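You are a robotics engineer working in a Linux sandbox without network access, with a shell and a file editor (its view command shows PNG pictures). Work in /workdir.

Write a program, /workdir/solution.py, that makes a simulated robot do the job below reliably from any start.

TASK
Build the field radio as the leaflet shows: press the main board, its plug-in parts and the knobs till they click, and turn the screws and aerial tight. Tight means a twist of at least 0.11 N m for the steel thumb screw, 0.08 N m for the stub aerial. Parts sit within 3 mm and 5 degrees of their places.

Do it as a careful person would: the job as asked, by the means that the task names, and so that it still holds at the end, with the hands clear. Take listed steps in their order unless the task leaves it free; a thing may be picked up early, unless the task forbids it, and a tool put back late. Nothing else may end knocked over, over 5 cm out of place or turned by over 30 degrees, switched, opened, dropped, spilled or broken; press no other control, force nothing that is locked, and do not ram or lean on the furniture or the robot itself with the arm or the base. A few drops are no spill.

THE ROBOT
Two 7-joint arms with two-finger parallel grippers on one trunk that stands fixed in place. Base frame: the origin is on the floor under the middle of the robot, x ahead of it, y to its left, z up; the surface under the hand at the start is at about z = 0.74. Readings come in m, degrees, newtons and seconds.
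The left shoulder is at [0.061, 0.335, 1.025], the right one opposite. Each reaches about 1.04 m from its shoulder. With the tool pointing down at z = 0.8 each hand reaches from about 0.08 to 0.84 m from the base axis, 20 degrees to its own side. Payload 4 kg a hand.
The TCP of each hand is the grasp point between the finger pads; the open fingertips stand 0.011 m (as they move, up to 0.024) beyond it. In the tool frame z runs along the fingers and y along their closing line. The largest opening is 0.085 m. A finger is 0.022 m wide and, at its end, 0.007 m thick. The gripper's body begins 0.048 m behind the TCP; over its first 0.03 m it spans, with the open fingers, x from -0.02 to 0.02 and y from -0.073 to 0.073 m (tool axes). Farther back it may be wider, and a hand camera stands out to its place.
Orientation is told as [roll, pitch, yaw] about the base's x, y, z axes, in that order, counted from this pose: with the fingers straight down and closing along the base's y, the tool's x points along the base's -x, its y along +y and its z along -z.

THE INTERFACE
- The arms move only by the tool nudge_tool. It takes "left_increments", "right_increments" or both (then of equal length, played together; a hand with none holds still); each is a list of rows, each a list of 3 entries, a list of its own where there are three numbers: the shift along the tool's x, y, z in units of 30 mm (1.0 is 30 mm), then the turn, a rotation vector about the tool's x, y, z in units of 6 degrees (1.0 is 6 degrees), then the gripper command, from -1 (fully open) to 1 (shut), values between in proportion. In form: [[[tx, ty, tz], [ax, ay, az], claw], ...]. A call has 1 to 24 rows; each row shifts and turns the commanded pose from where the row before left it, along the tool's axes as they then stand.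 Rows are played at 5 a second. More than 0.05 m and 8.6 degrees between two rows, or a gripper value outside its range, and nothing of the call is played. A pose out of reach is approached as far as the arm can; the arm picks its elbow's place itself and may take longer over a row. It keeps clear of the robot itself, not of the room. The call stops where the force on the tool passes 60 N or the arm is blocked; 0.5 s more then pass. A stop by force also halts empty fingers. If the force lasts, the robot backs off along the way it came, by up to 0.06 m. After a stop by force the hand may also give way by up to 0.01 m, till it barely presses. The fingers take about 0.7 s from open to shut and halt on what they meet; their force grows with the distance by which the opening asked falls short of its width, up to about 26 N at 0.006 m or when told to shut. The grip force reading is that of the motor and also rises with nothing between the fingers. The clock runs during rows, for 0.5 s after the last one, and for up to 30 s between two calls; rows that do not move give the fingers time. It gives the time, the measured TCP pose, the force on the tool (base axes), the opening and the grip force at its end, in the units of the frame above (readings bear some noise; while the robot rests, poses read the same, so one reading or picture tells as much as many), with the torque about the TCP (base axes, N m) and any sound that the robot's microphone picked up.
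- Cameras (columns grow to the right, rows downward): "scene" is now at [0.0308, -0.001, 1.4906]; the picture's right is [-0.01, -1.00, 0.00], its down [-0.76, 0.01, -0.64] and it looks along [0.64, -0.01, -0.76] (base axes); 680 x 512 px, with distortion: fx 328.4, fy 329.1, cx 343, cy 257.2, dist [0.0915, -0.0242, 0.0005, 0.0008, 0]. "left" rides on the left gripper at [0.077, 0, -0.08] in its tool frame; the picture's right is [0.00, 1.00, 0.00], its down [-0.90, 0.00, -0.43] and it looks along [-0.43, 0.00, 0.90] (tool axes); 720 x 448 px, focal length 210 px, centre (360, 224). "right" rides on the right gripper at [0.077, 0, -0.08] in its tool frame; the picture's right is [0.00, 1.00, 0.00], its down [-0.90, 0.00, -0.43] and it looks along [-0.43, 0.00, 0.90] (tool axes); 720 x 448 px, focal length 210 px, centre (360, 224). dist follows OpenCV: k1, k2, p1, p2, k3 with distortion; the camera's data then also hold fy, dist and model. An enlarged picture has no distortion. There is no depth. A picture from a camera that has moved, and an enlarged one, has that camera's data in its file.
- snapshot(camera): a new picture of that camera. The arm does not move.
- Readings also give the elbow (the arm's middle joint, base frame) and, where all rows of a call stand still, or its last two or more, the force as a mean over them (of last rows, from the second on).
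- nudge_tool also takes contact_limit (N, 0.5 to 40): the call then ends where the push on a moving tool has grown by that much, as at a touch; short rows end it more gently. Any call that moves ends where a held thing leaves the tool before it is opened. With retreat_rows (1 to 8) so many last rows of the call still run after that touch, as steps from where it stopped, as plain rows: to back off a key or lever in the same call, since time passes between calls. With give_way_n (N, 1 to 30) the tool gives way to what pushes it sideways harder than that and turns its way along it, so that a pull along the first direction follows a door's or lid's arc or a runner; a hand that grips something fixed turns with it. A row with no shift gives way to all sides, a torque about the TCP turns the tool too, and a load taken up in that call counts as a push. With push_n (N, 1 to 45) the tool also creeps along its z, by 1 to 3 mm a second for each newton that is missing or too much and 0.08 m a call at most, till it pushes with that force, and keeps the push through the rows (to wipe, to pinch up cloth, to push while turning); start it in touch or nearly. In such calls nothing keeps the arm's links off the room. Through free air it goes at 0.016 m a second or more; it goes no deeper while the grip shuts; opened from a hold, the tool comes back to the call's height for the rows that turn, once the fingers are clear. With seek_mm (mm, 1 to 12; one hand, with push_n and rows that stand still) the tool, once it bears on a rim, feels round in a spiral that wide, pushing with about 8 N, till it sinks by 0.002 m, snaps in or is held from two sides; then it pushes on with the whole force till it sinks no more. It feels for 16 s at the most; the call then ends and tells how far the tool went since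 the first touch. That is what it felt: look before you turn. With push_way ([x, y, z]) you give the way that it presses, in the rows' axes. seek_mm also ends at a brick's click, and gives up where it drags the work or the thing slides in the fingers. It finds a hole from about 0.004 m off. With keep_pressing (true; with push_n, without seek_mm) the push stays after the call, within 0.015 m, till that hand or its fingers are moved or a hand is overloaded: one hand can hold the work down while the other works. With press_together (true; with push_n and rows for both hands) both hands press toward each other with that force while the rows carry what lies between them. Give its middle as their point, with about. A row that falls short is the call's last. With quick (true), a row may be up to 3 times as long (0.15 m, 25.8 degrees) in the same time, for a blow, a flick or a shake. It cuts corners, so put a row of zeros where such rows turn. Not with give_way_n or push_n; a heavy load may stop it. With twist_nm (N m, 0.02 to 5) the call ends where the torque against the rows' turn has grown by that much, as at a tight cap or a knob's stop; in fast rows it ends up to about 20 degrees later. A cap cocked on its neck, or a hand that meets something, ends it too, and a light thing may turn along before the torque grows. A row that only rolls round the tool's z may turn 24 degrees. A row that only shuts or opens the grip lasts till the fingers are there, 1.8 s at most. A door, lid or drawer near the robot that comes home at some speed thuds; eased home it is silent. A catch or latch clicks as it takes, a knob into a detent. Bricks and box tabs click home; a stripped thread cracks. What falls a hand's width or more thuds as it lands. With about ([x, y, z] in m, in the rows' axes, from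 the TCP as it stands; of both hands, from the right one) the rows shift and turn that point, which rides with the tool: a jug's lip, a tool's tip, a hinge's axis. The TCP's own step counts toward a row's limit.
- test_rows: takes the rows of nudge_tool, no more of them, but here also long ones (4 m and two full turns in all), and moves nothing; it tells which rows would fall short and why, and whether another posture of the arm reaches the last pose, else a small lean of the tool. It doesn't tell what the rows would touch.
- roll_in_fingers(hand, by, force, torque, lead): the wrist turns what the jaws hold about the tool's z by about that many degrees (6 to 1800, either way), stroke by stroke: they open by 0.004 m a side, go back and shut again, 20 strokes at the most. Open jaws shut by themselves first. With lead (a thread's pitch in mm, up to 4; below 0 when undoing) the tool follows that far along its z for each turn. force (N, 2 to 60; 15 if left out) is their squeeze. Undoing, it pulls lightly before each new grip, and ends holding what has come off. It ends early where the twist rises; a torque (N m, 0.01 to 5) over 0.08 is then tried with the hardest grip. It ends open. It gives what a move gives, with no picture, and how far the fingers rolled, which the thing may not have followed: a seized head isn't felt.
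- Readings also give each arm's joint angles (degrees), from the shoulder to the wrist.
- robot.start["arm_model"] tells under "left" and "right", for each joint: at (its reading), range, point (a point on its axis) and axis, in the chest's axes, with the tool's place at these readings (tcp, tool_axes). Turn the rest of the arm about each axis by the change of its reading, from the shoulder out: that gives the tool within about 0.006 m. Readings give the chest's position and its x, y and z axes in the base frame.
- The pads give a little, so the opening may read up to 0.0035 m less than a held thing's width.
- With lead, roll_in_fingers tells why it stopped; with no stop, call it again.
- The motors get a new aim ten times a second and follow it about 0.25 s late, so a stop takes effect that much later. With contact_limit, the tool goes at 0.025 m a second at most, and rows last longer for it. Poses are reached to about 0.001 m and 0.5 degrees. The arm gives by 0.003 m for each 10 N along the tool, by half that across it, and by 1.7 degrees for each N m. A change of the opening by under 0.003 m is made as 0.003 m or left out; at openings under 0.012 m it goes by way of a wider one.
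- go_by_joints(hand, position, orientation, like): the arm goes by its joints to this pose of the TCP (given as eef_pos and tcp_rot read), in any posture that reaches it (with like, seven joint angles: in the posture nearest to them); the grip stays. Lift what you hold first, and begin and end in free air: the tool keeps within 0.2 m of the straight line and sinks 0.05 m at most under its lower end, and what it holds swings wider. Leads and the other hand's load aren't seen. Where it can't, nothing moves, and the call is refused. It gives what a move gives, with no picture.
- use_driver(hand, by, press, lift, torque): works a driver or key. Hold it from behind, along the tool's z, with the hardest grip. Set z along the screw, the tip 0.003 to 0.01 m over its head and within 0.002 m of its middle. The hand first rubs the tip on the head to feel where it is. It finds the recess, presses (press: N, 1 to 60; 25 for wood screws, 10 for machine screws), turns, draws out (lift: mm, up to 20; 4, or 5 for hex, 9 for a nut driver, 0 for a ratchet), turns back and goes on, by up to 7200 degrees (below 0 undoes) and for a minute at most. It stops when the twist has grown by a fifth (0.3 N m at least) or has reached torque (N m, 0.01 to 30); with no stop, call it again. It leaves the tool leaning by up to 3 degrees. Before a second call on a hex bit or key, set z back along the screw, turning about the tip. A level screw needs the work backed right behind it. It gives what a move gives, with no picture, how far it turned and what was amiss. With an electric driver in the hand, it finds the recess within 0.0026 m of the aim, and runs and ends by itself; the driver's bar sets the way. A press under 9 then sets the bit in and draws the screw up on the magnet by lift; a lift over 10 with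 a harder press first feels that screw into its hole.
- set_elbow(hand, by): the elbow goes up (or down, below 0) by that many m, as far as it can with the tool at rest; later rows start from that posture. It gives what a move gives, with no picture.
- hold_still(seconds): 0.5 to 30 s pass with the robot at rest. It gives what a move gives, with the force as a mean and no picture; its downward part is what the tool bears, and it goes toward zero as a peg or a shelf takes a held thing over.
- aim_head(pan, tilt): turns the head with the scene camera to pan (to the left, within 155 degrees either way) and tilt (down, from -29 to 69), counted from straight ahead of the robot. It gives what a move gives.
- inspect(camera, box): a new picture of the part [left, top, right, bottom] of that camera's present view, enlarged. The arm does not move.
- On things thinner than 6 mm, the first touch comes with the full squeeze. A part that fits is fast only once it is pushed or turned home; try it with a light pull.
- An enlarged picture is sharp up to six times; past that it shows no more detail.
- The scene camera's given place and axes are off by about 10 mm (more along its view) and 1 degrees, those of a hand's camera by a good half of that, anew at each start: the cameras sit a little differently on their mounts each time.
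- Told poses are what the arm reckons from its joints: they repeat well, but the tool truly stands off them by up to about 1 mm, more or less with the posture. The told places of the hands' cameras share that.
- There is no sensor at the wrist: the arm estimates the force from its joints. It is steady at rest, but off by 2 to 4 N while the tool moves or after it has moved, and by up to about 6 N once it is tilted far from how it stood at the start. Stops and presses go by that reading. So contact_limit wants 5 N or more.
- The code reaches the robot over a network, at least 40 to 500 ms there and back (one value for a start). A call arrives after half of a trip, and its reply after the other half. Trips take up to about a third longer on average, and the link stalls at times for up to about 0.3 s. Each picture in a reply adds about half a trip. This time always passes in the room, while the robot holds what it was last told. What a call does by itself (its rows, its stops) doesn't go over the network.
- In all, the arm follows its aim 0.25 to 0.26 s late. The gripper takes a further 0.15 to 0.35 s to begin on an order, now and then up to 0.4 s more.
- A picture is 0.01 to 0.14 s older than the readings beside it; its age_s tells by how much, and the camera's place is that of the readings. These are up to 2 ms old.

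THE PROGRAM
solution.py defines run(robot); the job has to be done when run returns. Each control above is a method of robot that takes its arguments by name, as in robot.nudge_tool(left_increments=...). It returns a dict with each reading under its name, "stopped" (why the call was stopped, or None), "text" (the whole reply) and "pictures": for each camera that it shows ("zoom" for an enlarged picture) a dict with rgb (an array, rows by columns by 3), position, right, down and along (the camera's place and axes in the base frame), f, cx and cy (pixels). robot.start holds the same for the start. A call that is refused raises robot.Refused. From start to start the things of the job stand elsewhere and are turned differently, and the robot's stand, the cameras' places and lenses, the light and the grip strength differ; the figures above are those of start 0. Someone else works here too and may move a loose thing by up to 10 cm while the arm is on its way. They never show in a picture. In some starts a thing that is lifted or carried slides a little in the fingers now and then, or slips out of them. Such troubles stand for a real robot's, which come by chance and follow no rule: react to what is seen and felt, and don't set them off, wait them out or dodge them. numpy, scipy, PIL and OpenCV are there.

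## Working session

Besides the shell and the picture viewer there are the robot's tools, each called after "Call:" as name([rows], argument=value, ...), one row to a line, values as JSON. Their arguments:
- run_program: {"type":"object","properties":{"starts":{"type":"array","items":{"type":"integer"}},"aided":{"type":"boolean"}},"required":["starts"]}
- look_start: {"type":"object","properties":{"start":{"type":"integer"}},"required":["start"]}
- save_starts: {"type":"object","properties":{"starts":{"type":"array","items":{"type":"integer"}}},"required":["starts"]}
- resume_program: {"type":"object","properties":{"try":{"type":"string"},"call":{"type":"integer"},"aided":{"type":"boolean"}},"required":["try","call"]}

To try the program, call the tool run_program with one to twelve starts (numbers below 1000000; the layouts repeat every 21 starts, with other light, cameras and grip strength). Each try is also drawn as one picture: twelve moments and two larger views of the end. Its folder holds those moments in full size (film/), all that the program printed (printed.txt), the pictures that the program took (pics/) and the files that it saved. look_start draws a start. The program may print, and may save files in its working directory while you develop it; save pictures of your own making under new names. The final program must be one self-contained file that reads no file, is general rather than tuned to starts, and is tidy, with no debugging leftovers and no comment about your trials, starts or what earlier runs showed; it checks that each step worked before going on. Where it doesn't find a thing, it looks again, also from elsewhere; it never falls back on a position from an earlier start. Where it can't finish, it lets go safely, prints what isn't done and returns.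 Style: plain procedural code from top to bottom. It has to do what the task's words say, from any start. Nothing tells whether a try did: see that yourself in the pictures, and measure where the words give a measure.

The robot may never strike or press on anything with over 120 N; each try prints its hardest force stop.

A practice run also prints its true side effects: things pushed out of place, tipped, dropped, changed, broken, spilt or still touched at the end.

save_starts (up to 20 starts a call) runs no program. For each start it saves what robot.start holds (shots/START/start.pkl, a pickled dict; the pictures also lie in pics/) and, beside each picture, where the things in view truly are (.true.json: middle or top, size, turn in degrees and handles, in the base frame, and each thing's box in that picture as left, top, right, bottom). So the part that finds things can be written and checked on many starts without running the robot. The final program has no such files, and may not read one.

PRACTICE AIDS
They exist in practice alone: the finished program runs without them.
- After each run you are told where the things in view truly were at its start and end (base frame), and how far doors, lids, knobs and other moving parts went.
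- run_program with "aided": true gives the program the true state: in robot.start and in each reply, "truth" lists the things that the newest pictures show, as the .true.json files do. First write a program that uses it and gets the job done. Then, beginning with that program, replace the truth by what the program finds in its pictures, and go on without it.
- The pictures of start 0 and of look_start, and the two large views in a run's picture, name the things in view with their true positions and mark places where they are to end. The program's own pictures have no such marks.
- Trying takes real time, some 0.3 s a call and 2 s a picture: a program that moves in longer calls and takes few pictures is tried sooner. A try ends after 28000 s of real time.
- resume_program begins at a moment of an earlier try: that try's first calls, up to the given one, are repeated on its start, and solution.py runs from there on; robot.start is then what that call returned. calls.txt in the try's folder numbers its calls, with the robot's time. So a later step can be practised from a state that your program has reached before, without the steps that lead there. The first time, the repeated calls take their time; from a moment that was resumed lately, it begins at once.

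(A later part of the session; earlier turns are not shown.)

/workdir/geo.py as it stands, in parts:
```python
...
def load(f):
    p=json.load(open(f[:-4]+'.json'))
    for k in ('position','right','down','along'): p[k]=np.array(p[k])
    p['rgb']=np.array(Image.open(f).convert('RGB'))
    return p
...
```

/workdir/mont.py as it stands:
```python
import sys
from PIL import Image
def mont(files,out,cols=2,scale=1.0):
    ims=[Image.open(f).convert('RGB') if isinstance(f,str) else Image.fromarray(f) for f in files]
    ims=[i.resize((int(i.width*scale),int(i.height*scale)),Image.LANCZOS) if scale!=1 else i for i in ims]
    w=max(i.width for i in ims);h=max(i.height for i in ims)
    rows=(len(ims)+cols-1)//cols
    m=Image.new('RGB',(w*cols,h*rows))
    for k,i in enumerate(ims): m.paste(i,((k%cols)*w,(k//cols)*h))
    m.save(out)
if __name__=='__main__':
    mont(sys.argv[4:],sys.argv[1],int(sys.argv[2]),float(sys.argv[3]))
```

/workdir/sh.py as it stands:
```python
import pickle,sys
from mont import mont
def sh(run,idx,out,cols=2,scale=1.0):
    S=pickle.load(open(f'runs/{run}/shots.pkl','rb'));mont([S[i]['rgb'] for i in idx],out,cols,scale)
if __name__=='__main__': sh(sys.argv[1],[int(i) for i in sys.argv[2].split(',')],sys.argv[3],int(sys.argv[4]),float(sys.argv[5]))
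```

View /workdir/v/a.png

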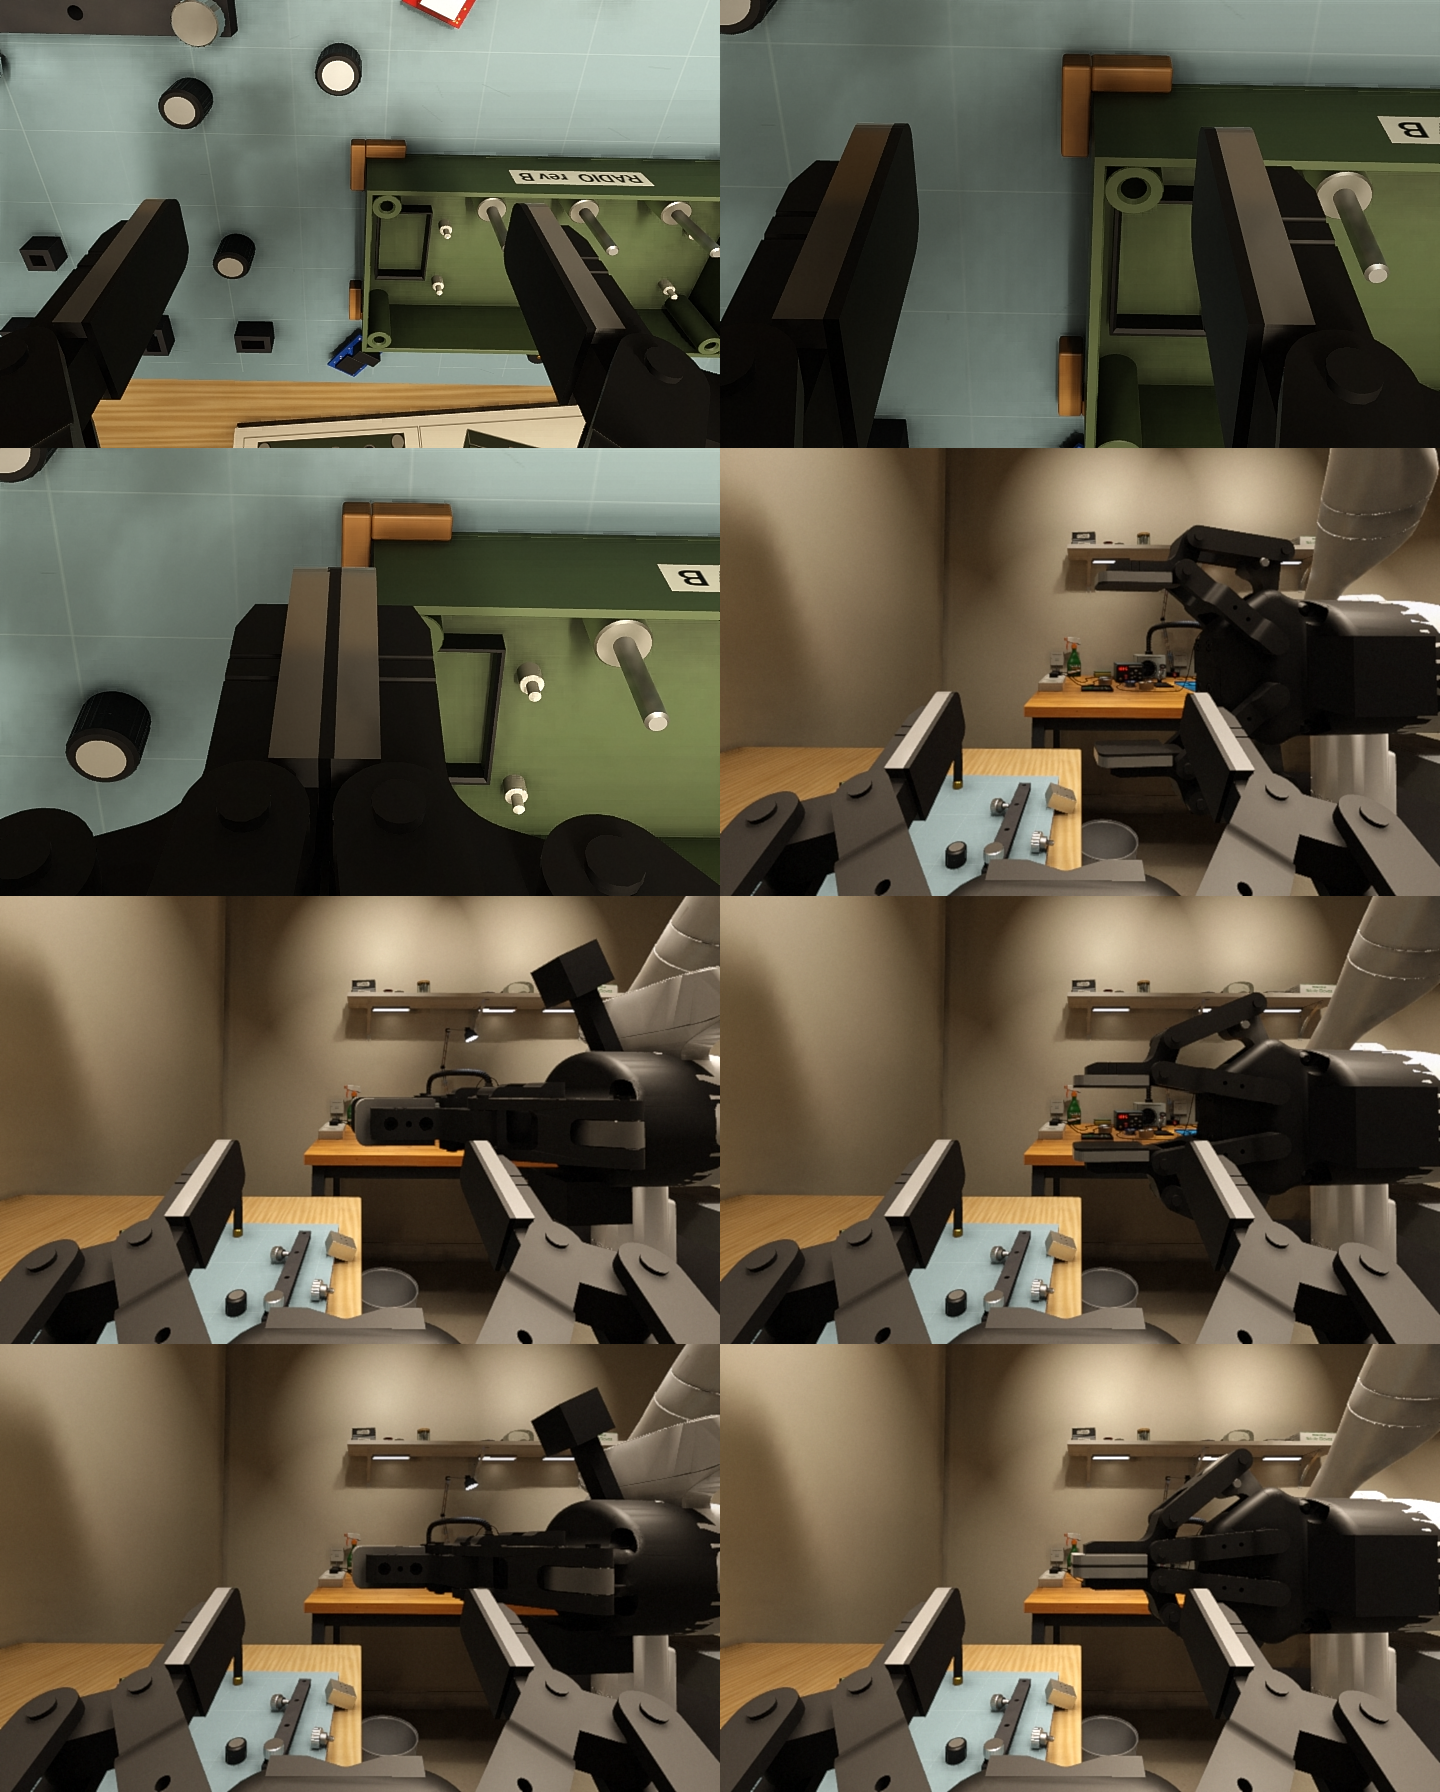

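View /workdir/v/b.png

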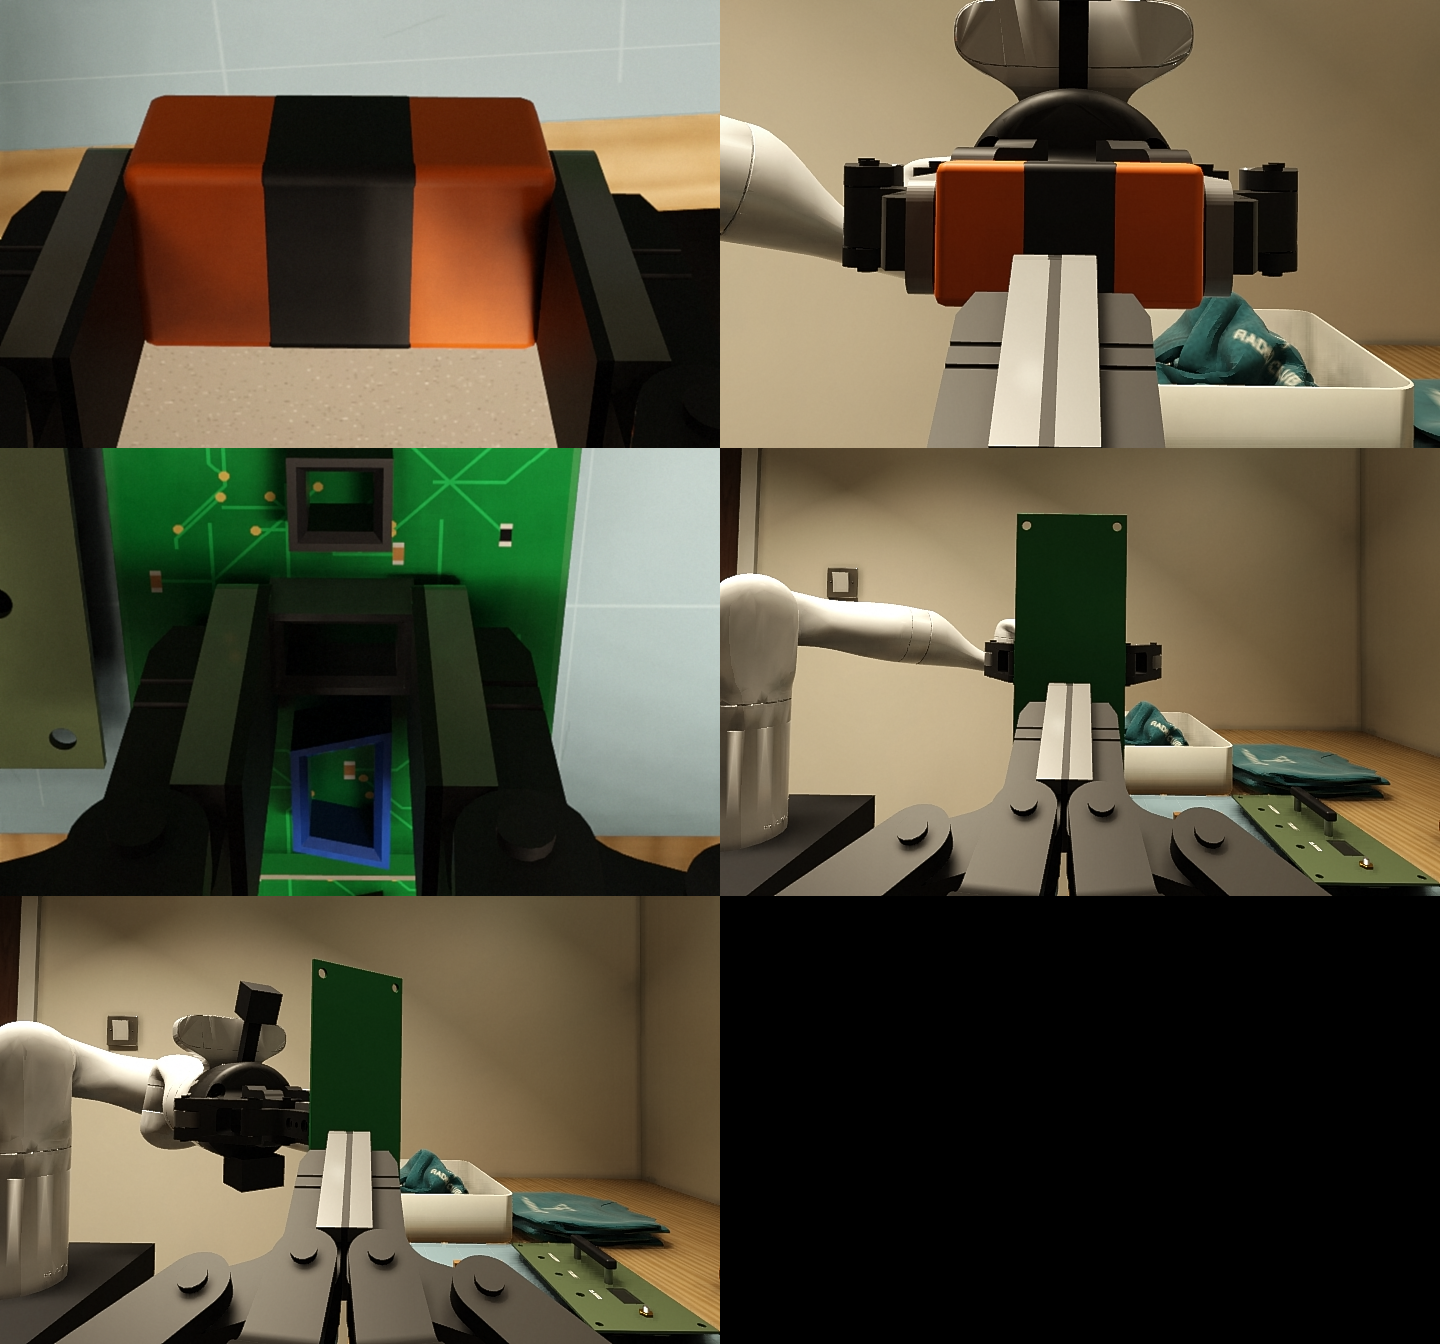

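View /workdir/v/c.png

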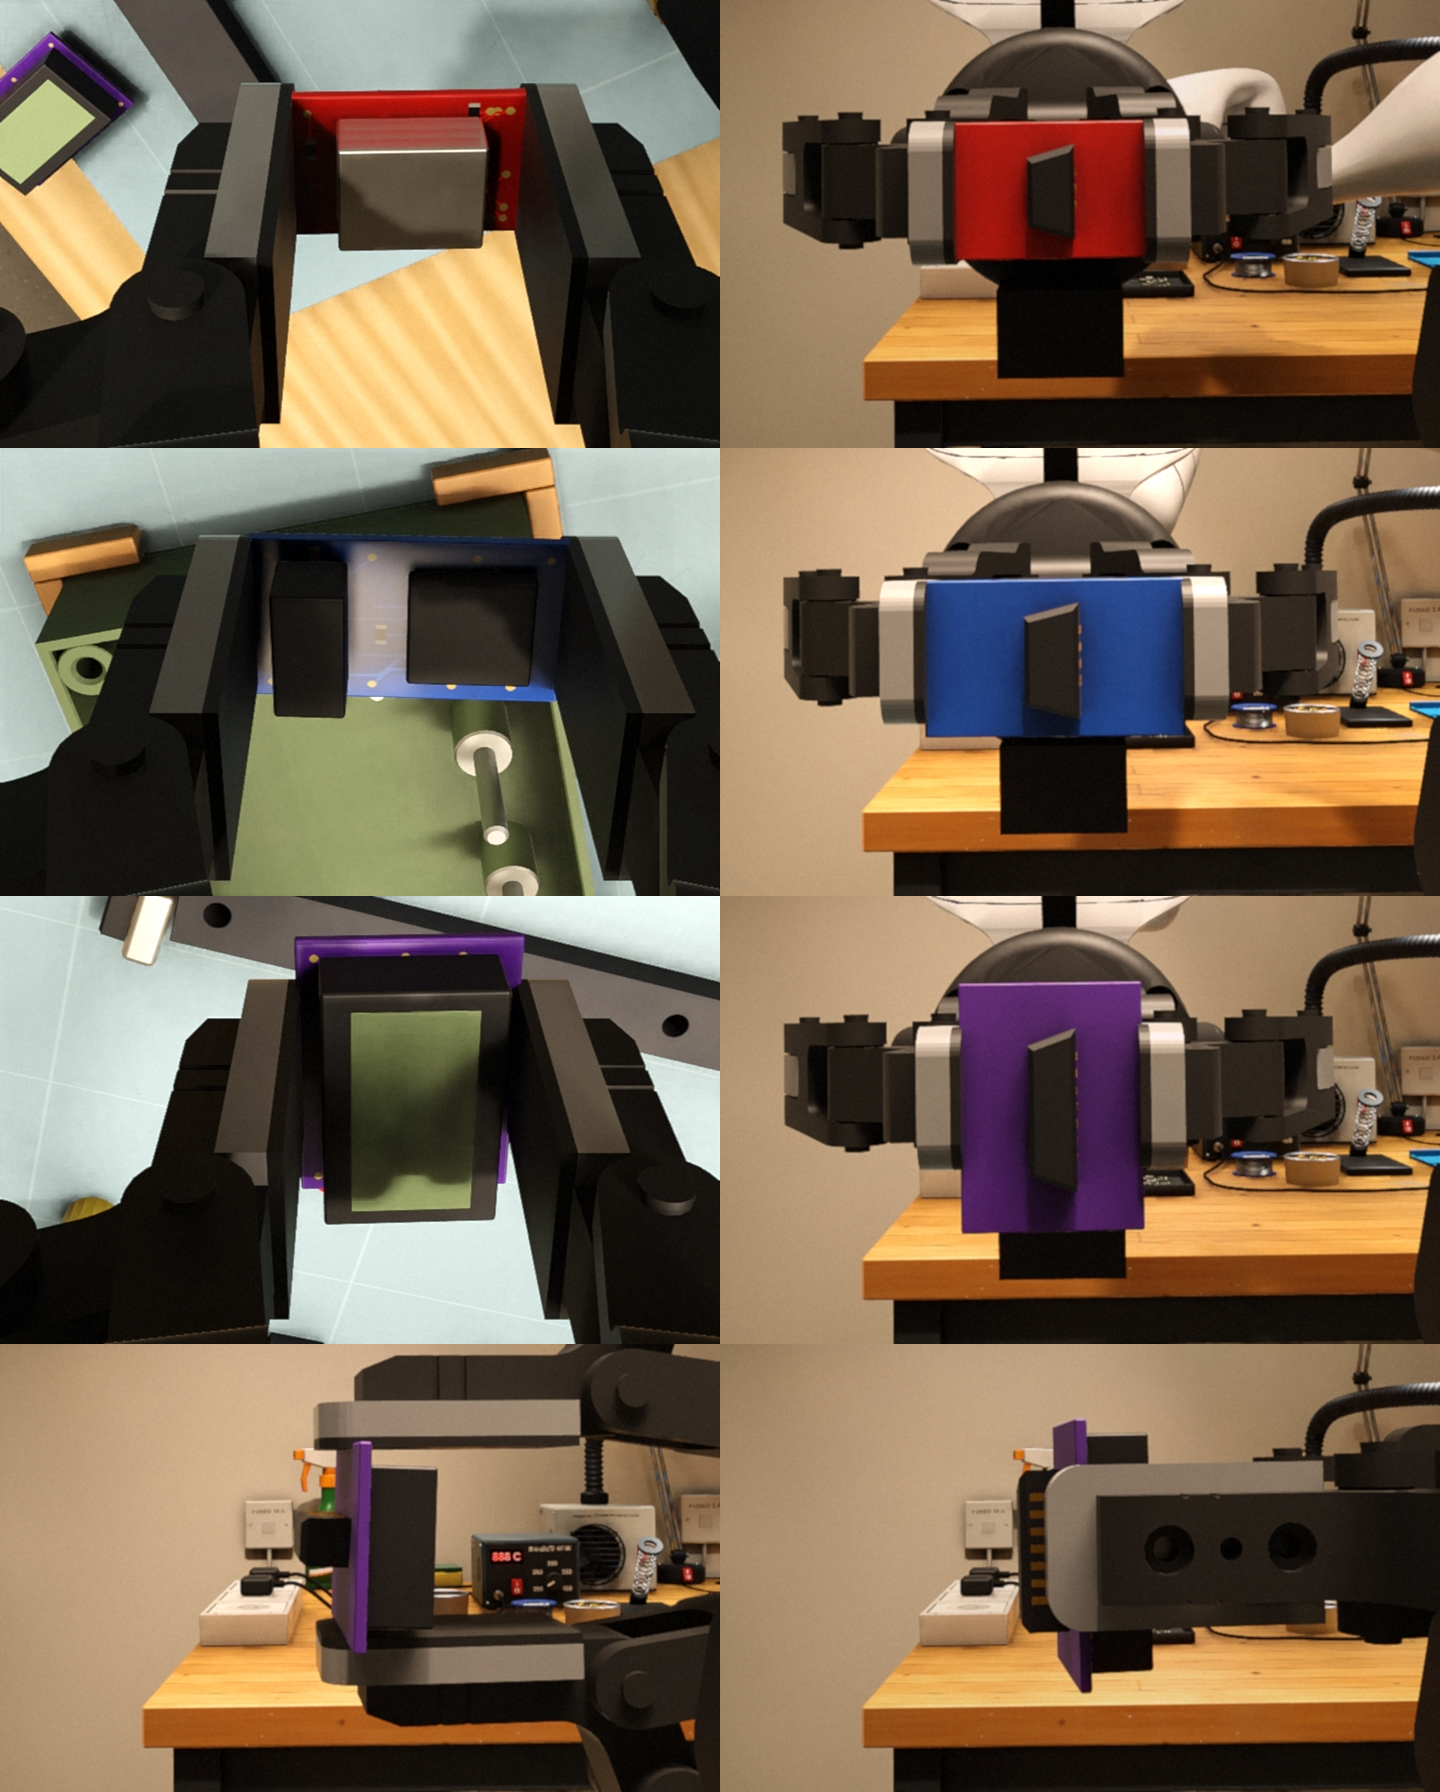

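View /workdir/v/d.png

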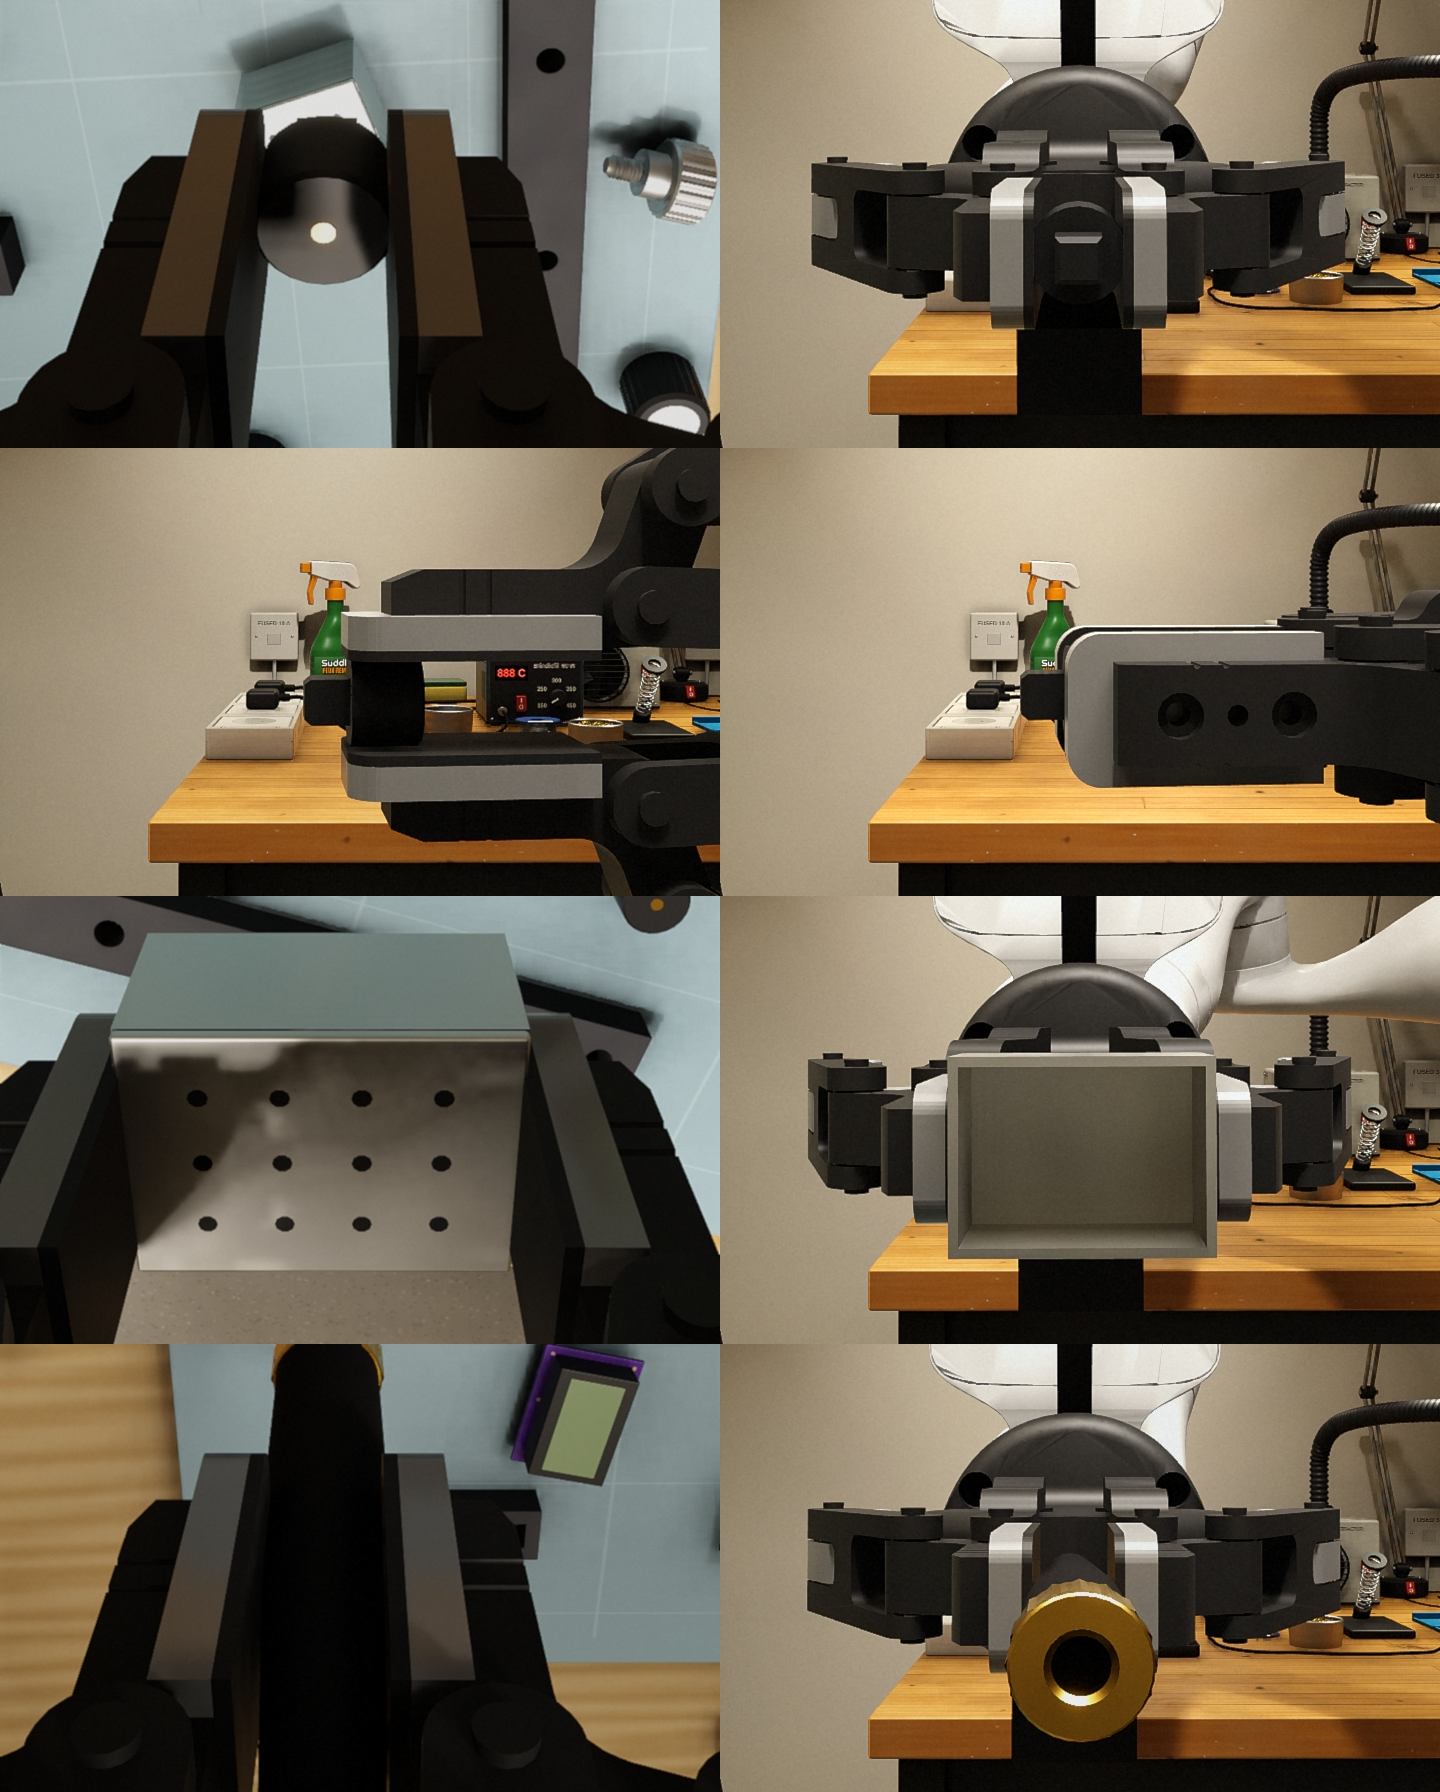

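```bash
cd /workdir; ls runs/008_start1 runs/008_start1/film; cut -c1-150 runs/008_start1/calls.txt | sed -n 35,75p; python3 sh.py 008_start0 1,2,3,5,9,11,13,14,16,22,26,34 v/a.png 3 0.8;  python3 sh.py 008_start0 43,44,46,47,49,50,51,52,53,55,56,57 v/b.png 3 0.8
```

```text
runs/008_start1:
calls.txt
film
film.png
pics
printed.txt
shots.pkl
solution.py

runs/008_start1/film:
00_0s.png
01_7s.png
02_18s.png
03_34s.png
04_46s.png
05_59s.png
06_76s.png
07_87s.png
08_97s.png
09_109s.png
10_122s.png
11_131s.png
35 46.1 s inspect
36 46.5 s test_rows
37 49.4 s nudge_tool
38 49.7 s inspect
39 50.1 s test_rows
40 54.0 s nudge_tool
41 54.3 s test_rows
42 59.2 s nudge_tool
43 59.4 s test_rows
44 65.3 s nudge_tool
45 67.0 s nudge_tool
46 68.9 s nudge_tool
47 70.4 s nudge_tool
48 70.7 s inspect
49 71.0 s test_rows
50 75.3 s nudge_tool
51 75.5 s test_rows
52 79.4 s nudge_tool
53 79.6 s inspect
54 79.9 s test_rows
55 80.4 s test_rows
56 80.9 s test_rows
57 84.8 s nudge_tool
58 86.5 s nudge_tool
59 87.7 s nudge_tool
60 89.3 s nudge_tool
61 91.6 s nudge_tool
62 91.8 s test_rows
63 96.9 s nudge_tool
64 97.2 s test_rows
65 101.1 s nudge_tool
66 102.8 s nudge_tool
67 105.2 s nudge_tool
68 107.5 s nudge_tool
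69 107.7 s inspect
70 108.0 s test_rows
71 109.2 s nudge_tool
72 109.4 s test_rows
73 112.5 s nudge_tool
74 112.8 s inspect
75 113.1 s test_rows
```

View /workdir/v/a.png

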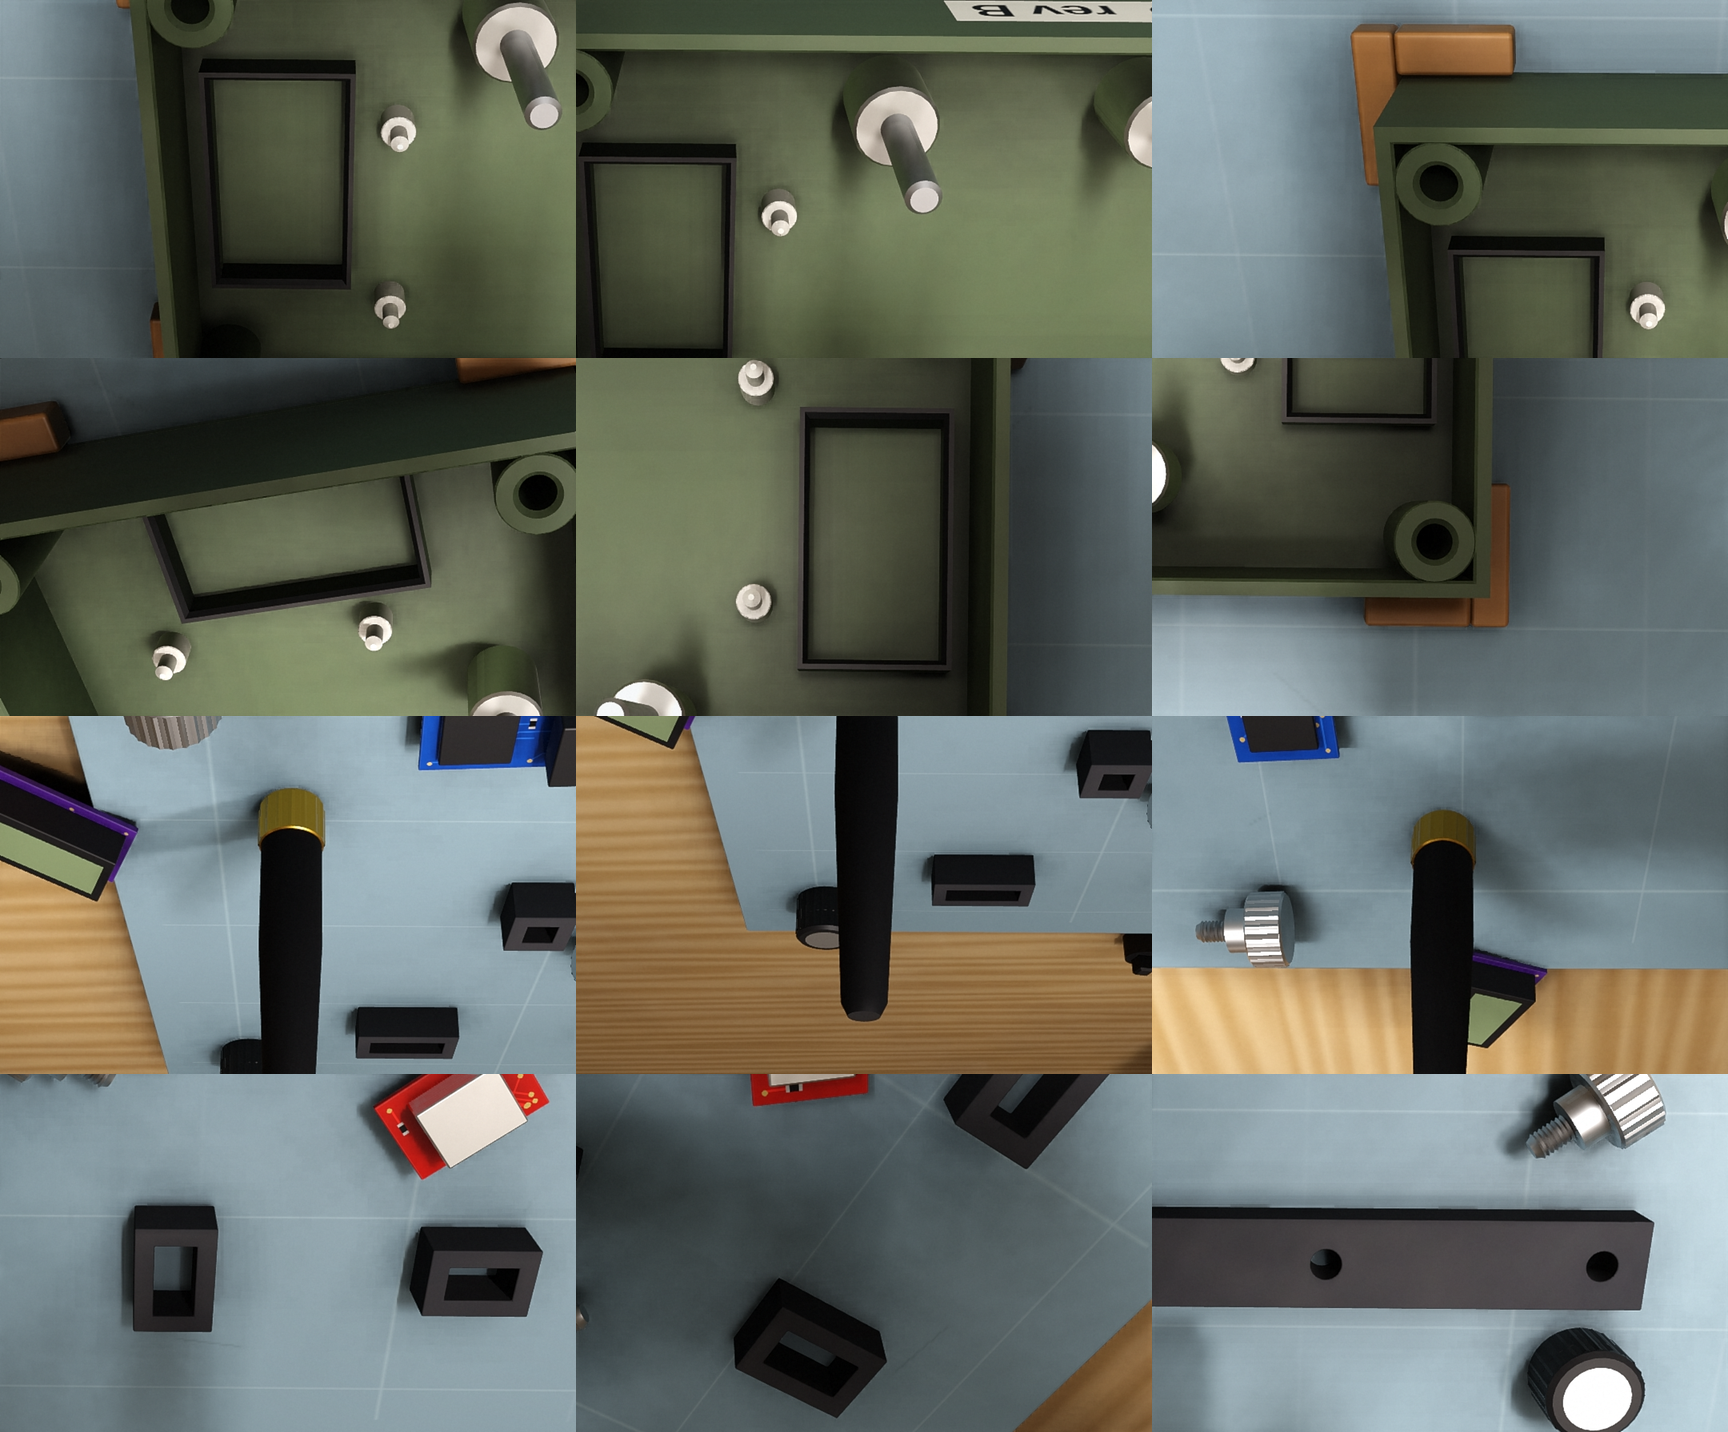

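View /workdir/v/b.png

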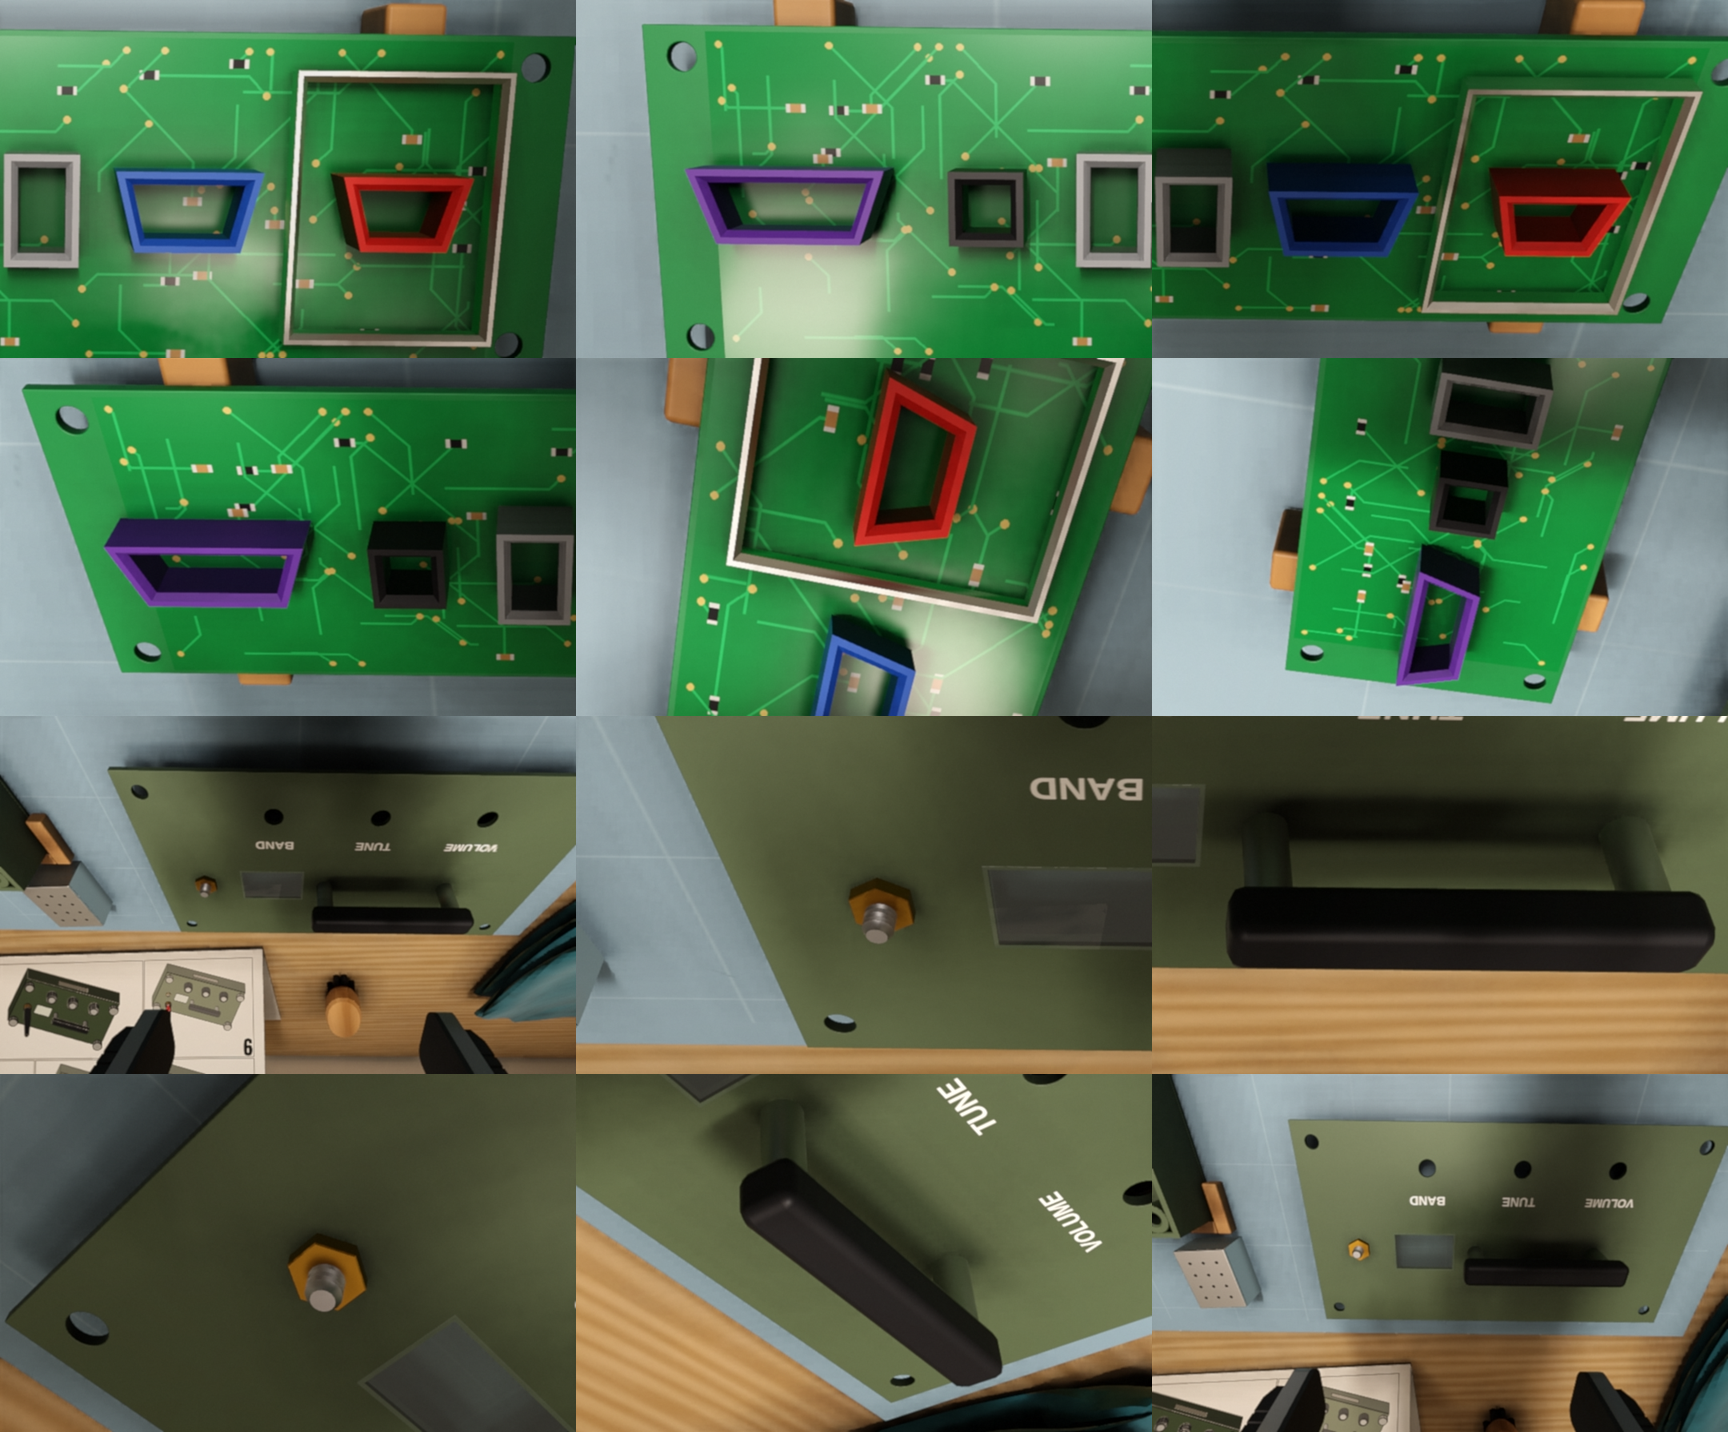

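```bash
cd /workdir; python3 mont.py v/a.png 3 0.7 runs/008_start1/film/06_76s.png runs/008_start1/film/07_87s.png runs/008_start1/film/08_97s.png; cat t1.py; python3 -c "
import pickle;print(pickle.load(open('Ds.pkl','rb')))"
```

```text
from dev import *
s=pickle.load(open('runs/006_start0/shots.pkl','rb'))
Y90=turn([0,0,-90])
Ds={}
for h in ('right','left'):
    objs=[[MODELS['case'],shift(700,20,752)@Y90]]
    if h=='left': objs+=[[MODELS['board'],shift(645,295,766)@Y90],[MODELS['lid'],shift(770,300,762)@Y90]]
    vs=[(mkview(x),['case','board','lid'].index(x['tag'])) for x in s if x['hand']==h]
    D,Ts=calib(vs,objs,(8,8,6,4,3,2,1.4,1,0.7,0.5))
    print(h,six(D));Ds[h]=(D,Ts)
    for T in Ts: print(six(T))
    for i,(m,_) in enumerate(objs):
        obs=[]
        for v,j in vs:
            if j==i:
                v['pose']=v['told']@D
                T=refine([v],m,Ts[i],reaches=(1,0.7,0.5),spread=(1,1,1,.3,.3,.3)); obs.append((v,T,()))
                print('   ',six(inverse(Ts[i])@T),support([v],m,T))
        dims(obs,m,(1.5,))
        mont([overlay(v,[(m,T)],1) for v,T,_ in obs[:4]],f'v/{h}{i}.png',2)
pickle.dump(Ds,open('Ds.pkl','wb'))
{'right': (array([[ 0.99990015,  0.0119647 , -0.00751908,  2.21370705],
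       [-0.01192075,  0.99991176,  0.00586258, -1.79255745],
       [ 0.00758856, -0.00577237,  0.99995455, -2.73646243],
       [ 0.        ,  0.        ,  0.        ,  1.        ]]), [array([[ 2.87435596e-03,  9.99990940e-01, -3.13986268e-03,
         7.04068308e+02],
       [-9.99995561e-01,  2.87187715e-03, -7.93687380e-04,
         1.93803143e+01],
       [-7.84662889e-04,  3.14213009e-03,  9.99994756e-01,
         7.52000915e+02],
       [ 0.00000000e+00,  0.00000000e+00,  0.00000000e+00,
         1.00000000e+00]])]), 'left': (array([[ 9.99871182e-01,  1.38910324e-02,  8.04109648e-03,
        -4.66443037e+00],
       [-1.38827950e-02,  9.99903047e-01, -1.07933206e-03,
        -4.24038450e+00],
       [-8.05530991e-03,  9.67560129e-04,  9.99967087e-01,
        -5.71629335e-02],
       [ 0.00000000e+00,  0.00000000e+00,  0.00000000e+00,
         1.00000000e+00]]), [array([[ 3.91043228e-03,  9.99939928e-01, -1.02395511e-02,
         7.05455991e+02],
       [-9.99990235e-01,  3.93130114e-03,  2.01872942e-03,
         2.15888532e+01],
       [ 2.05886291e-03,  1.02315570e-02,  9.99945537e-01,
         7.51877624e+02],
       [ 0.00000000e+00,  0.00000000e+00,  0.00000000e+00,
         1.00000000e+00]]), array([[ 4.32804328e-03,  9.99986336e-01,  2.93177092e-03,
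         6.45264258e+02],
       [-9.99989813e-01,  4.32426433e-03,  1.29408264e-03,
         2.96083580e+02],
       [ 1.28138721e-03, -2.93734190e-03,  9.99994865e-01,
         7.66600118e+02],
       [ 0.00000000e+00,  0.00000000e+00,  0.00000000e+00,
         1.00000000e+00]]), array([[-6.51177602e-04,  9.99743570e-01, -2.26355948e-02,
         7.71279423e+02],
       [-9.99713013e-01, -1.08765168e-04,  2.39557851e-02,
         3.00978185e+02],
       [ 2.39471801e-02,  2.26446982e-02,  9.99456728e-01,
         7.62661986e+02],
       [ 0.00000000e+00,  0.00000000e+00,  0.00000000e+00,
         1.00000000e+00]])])}
```

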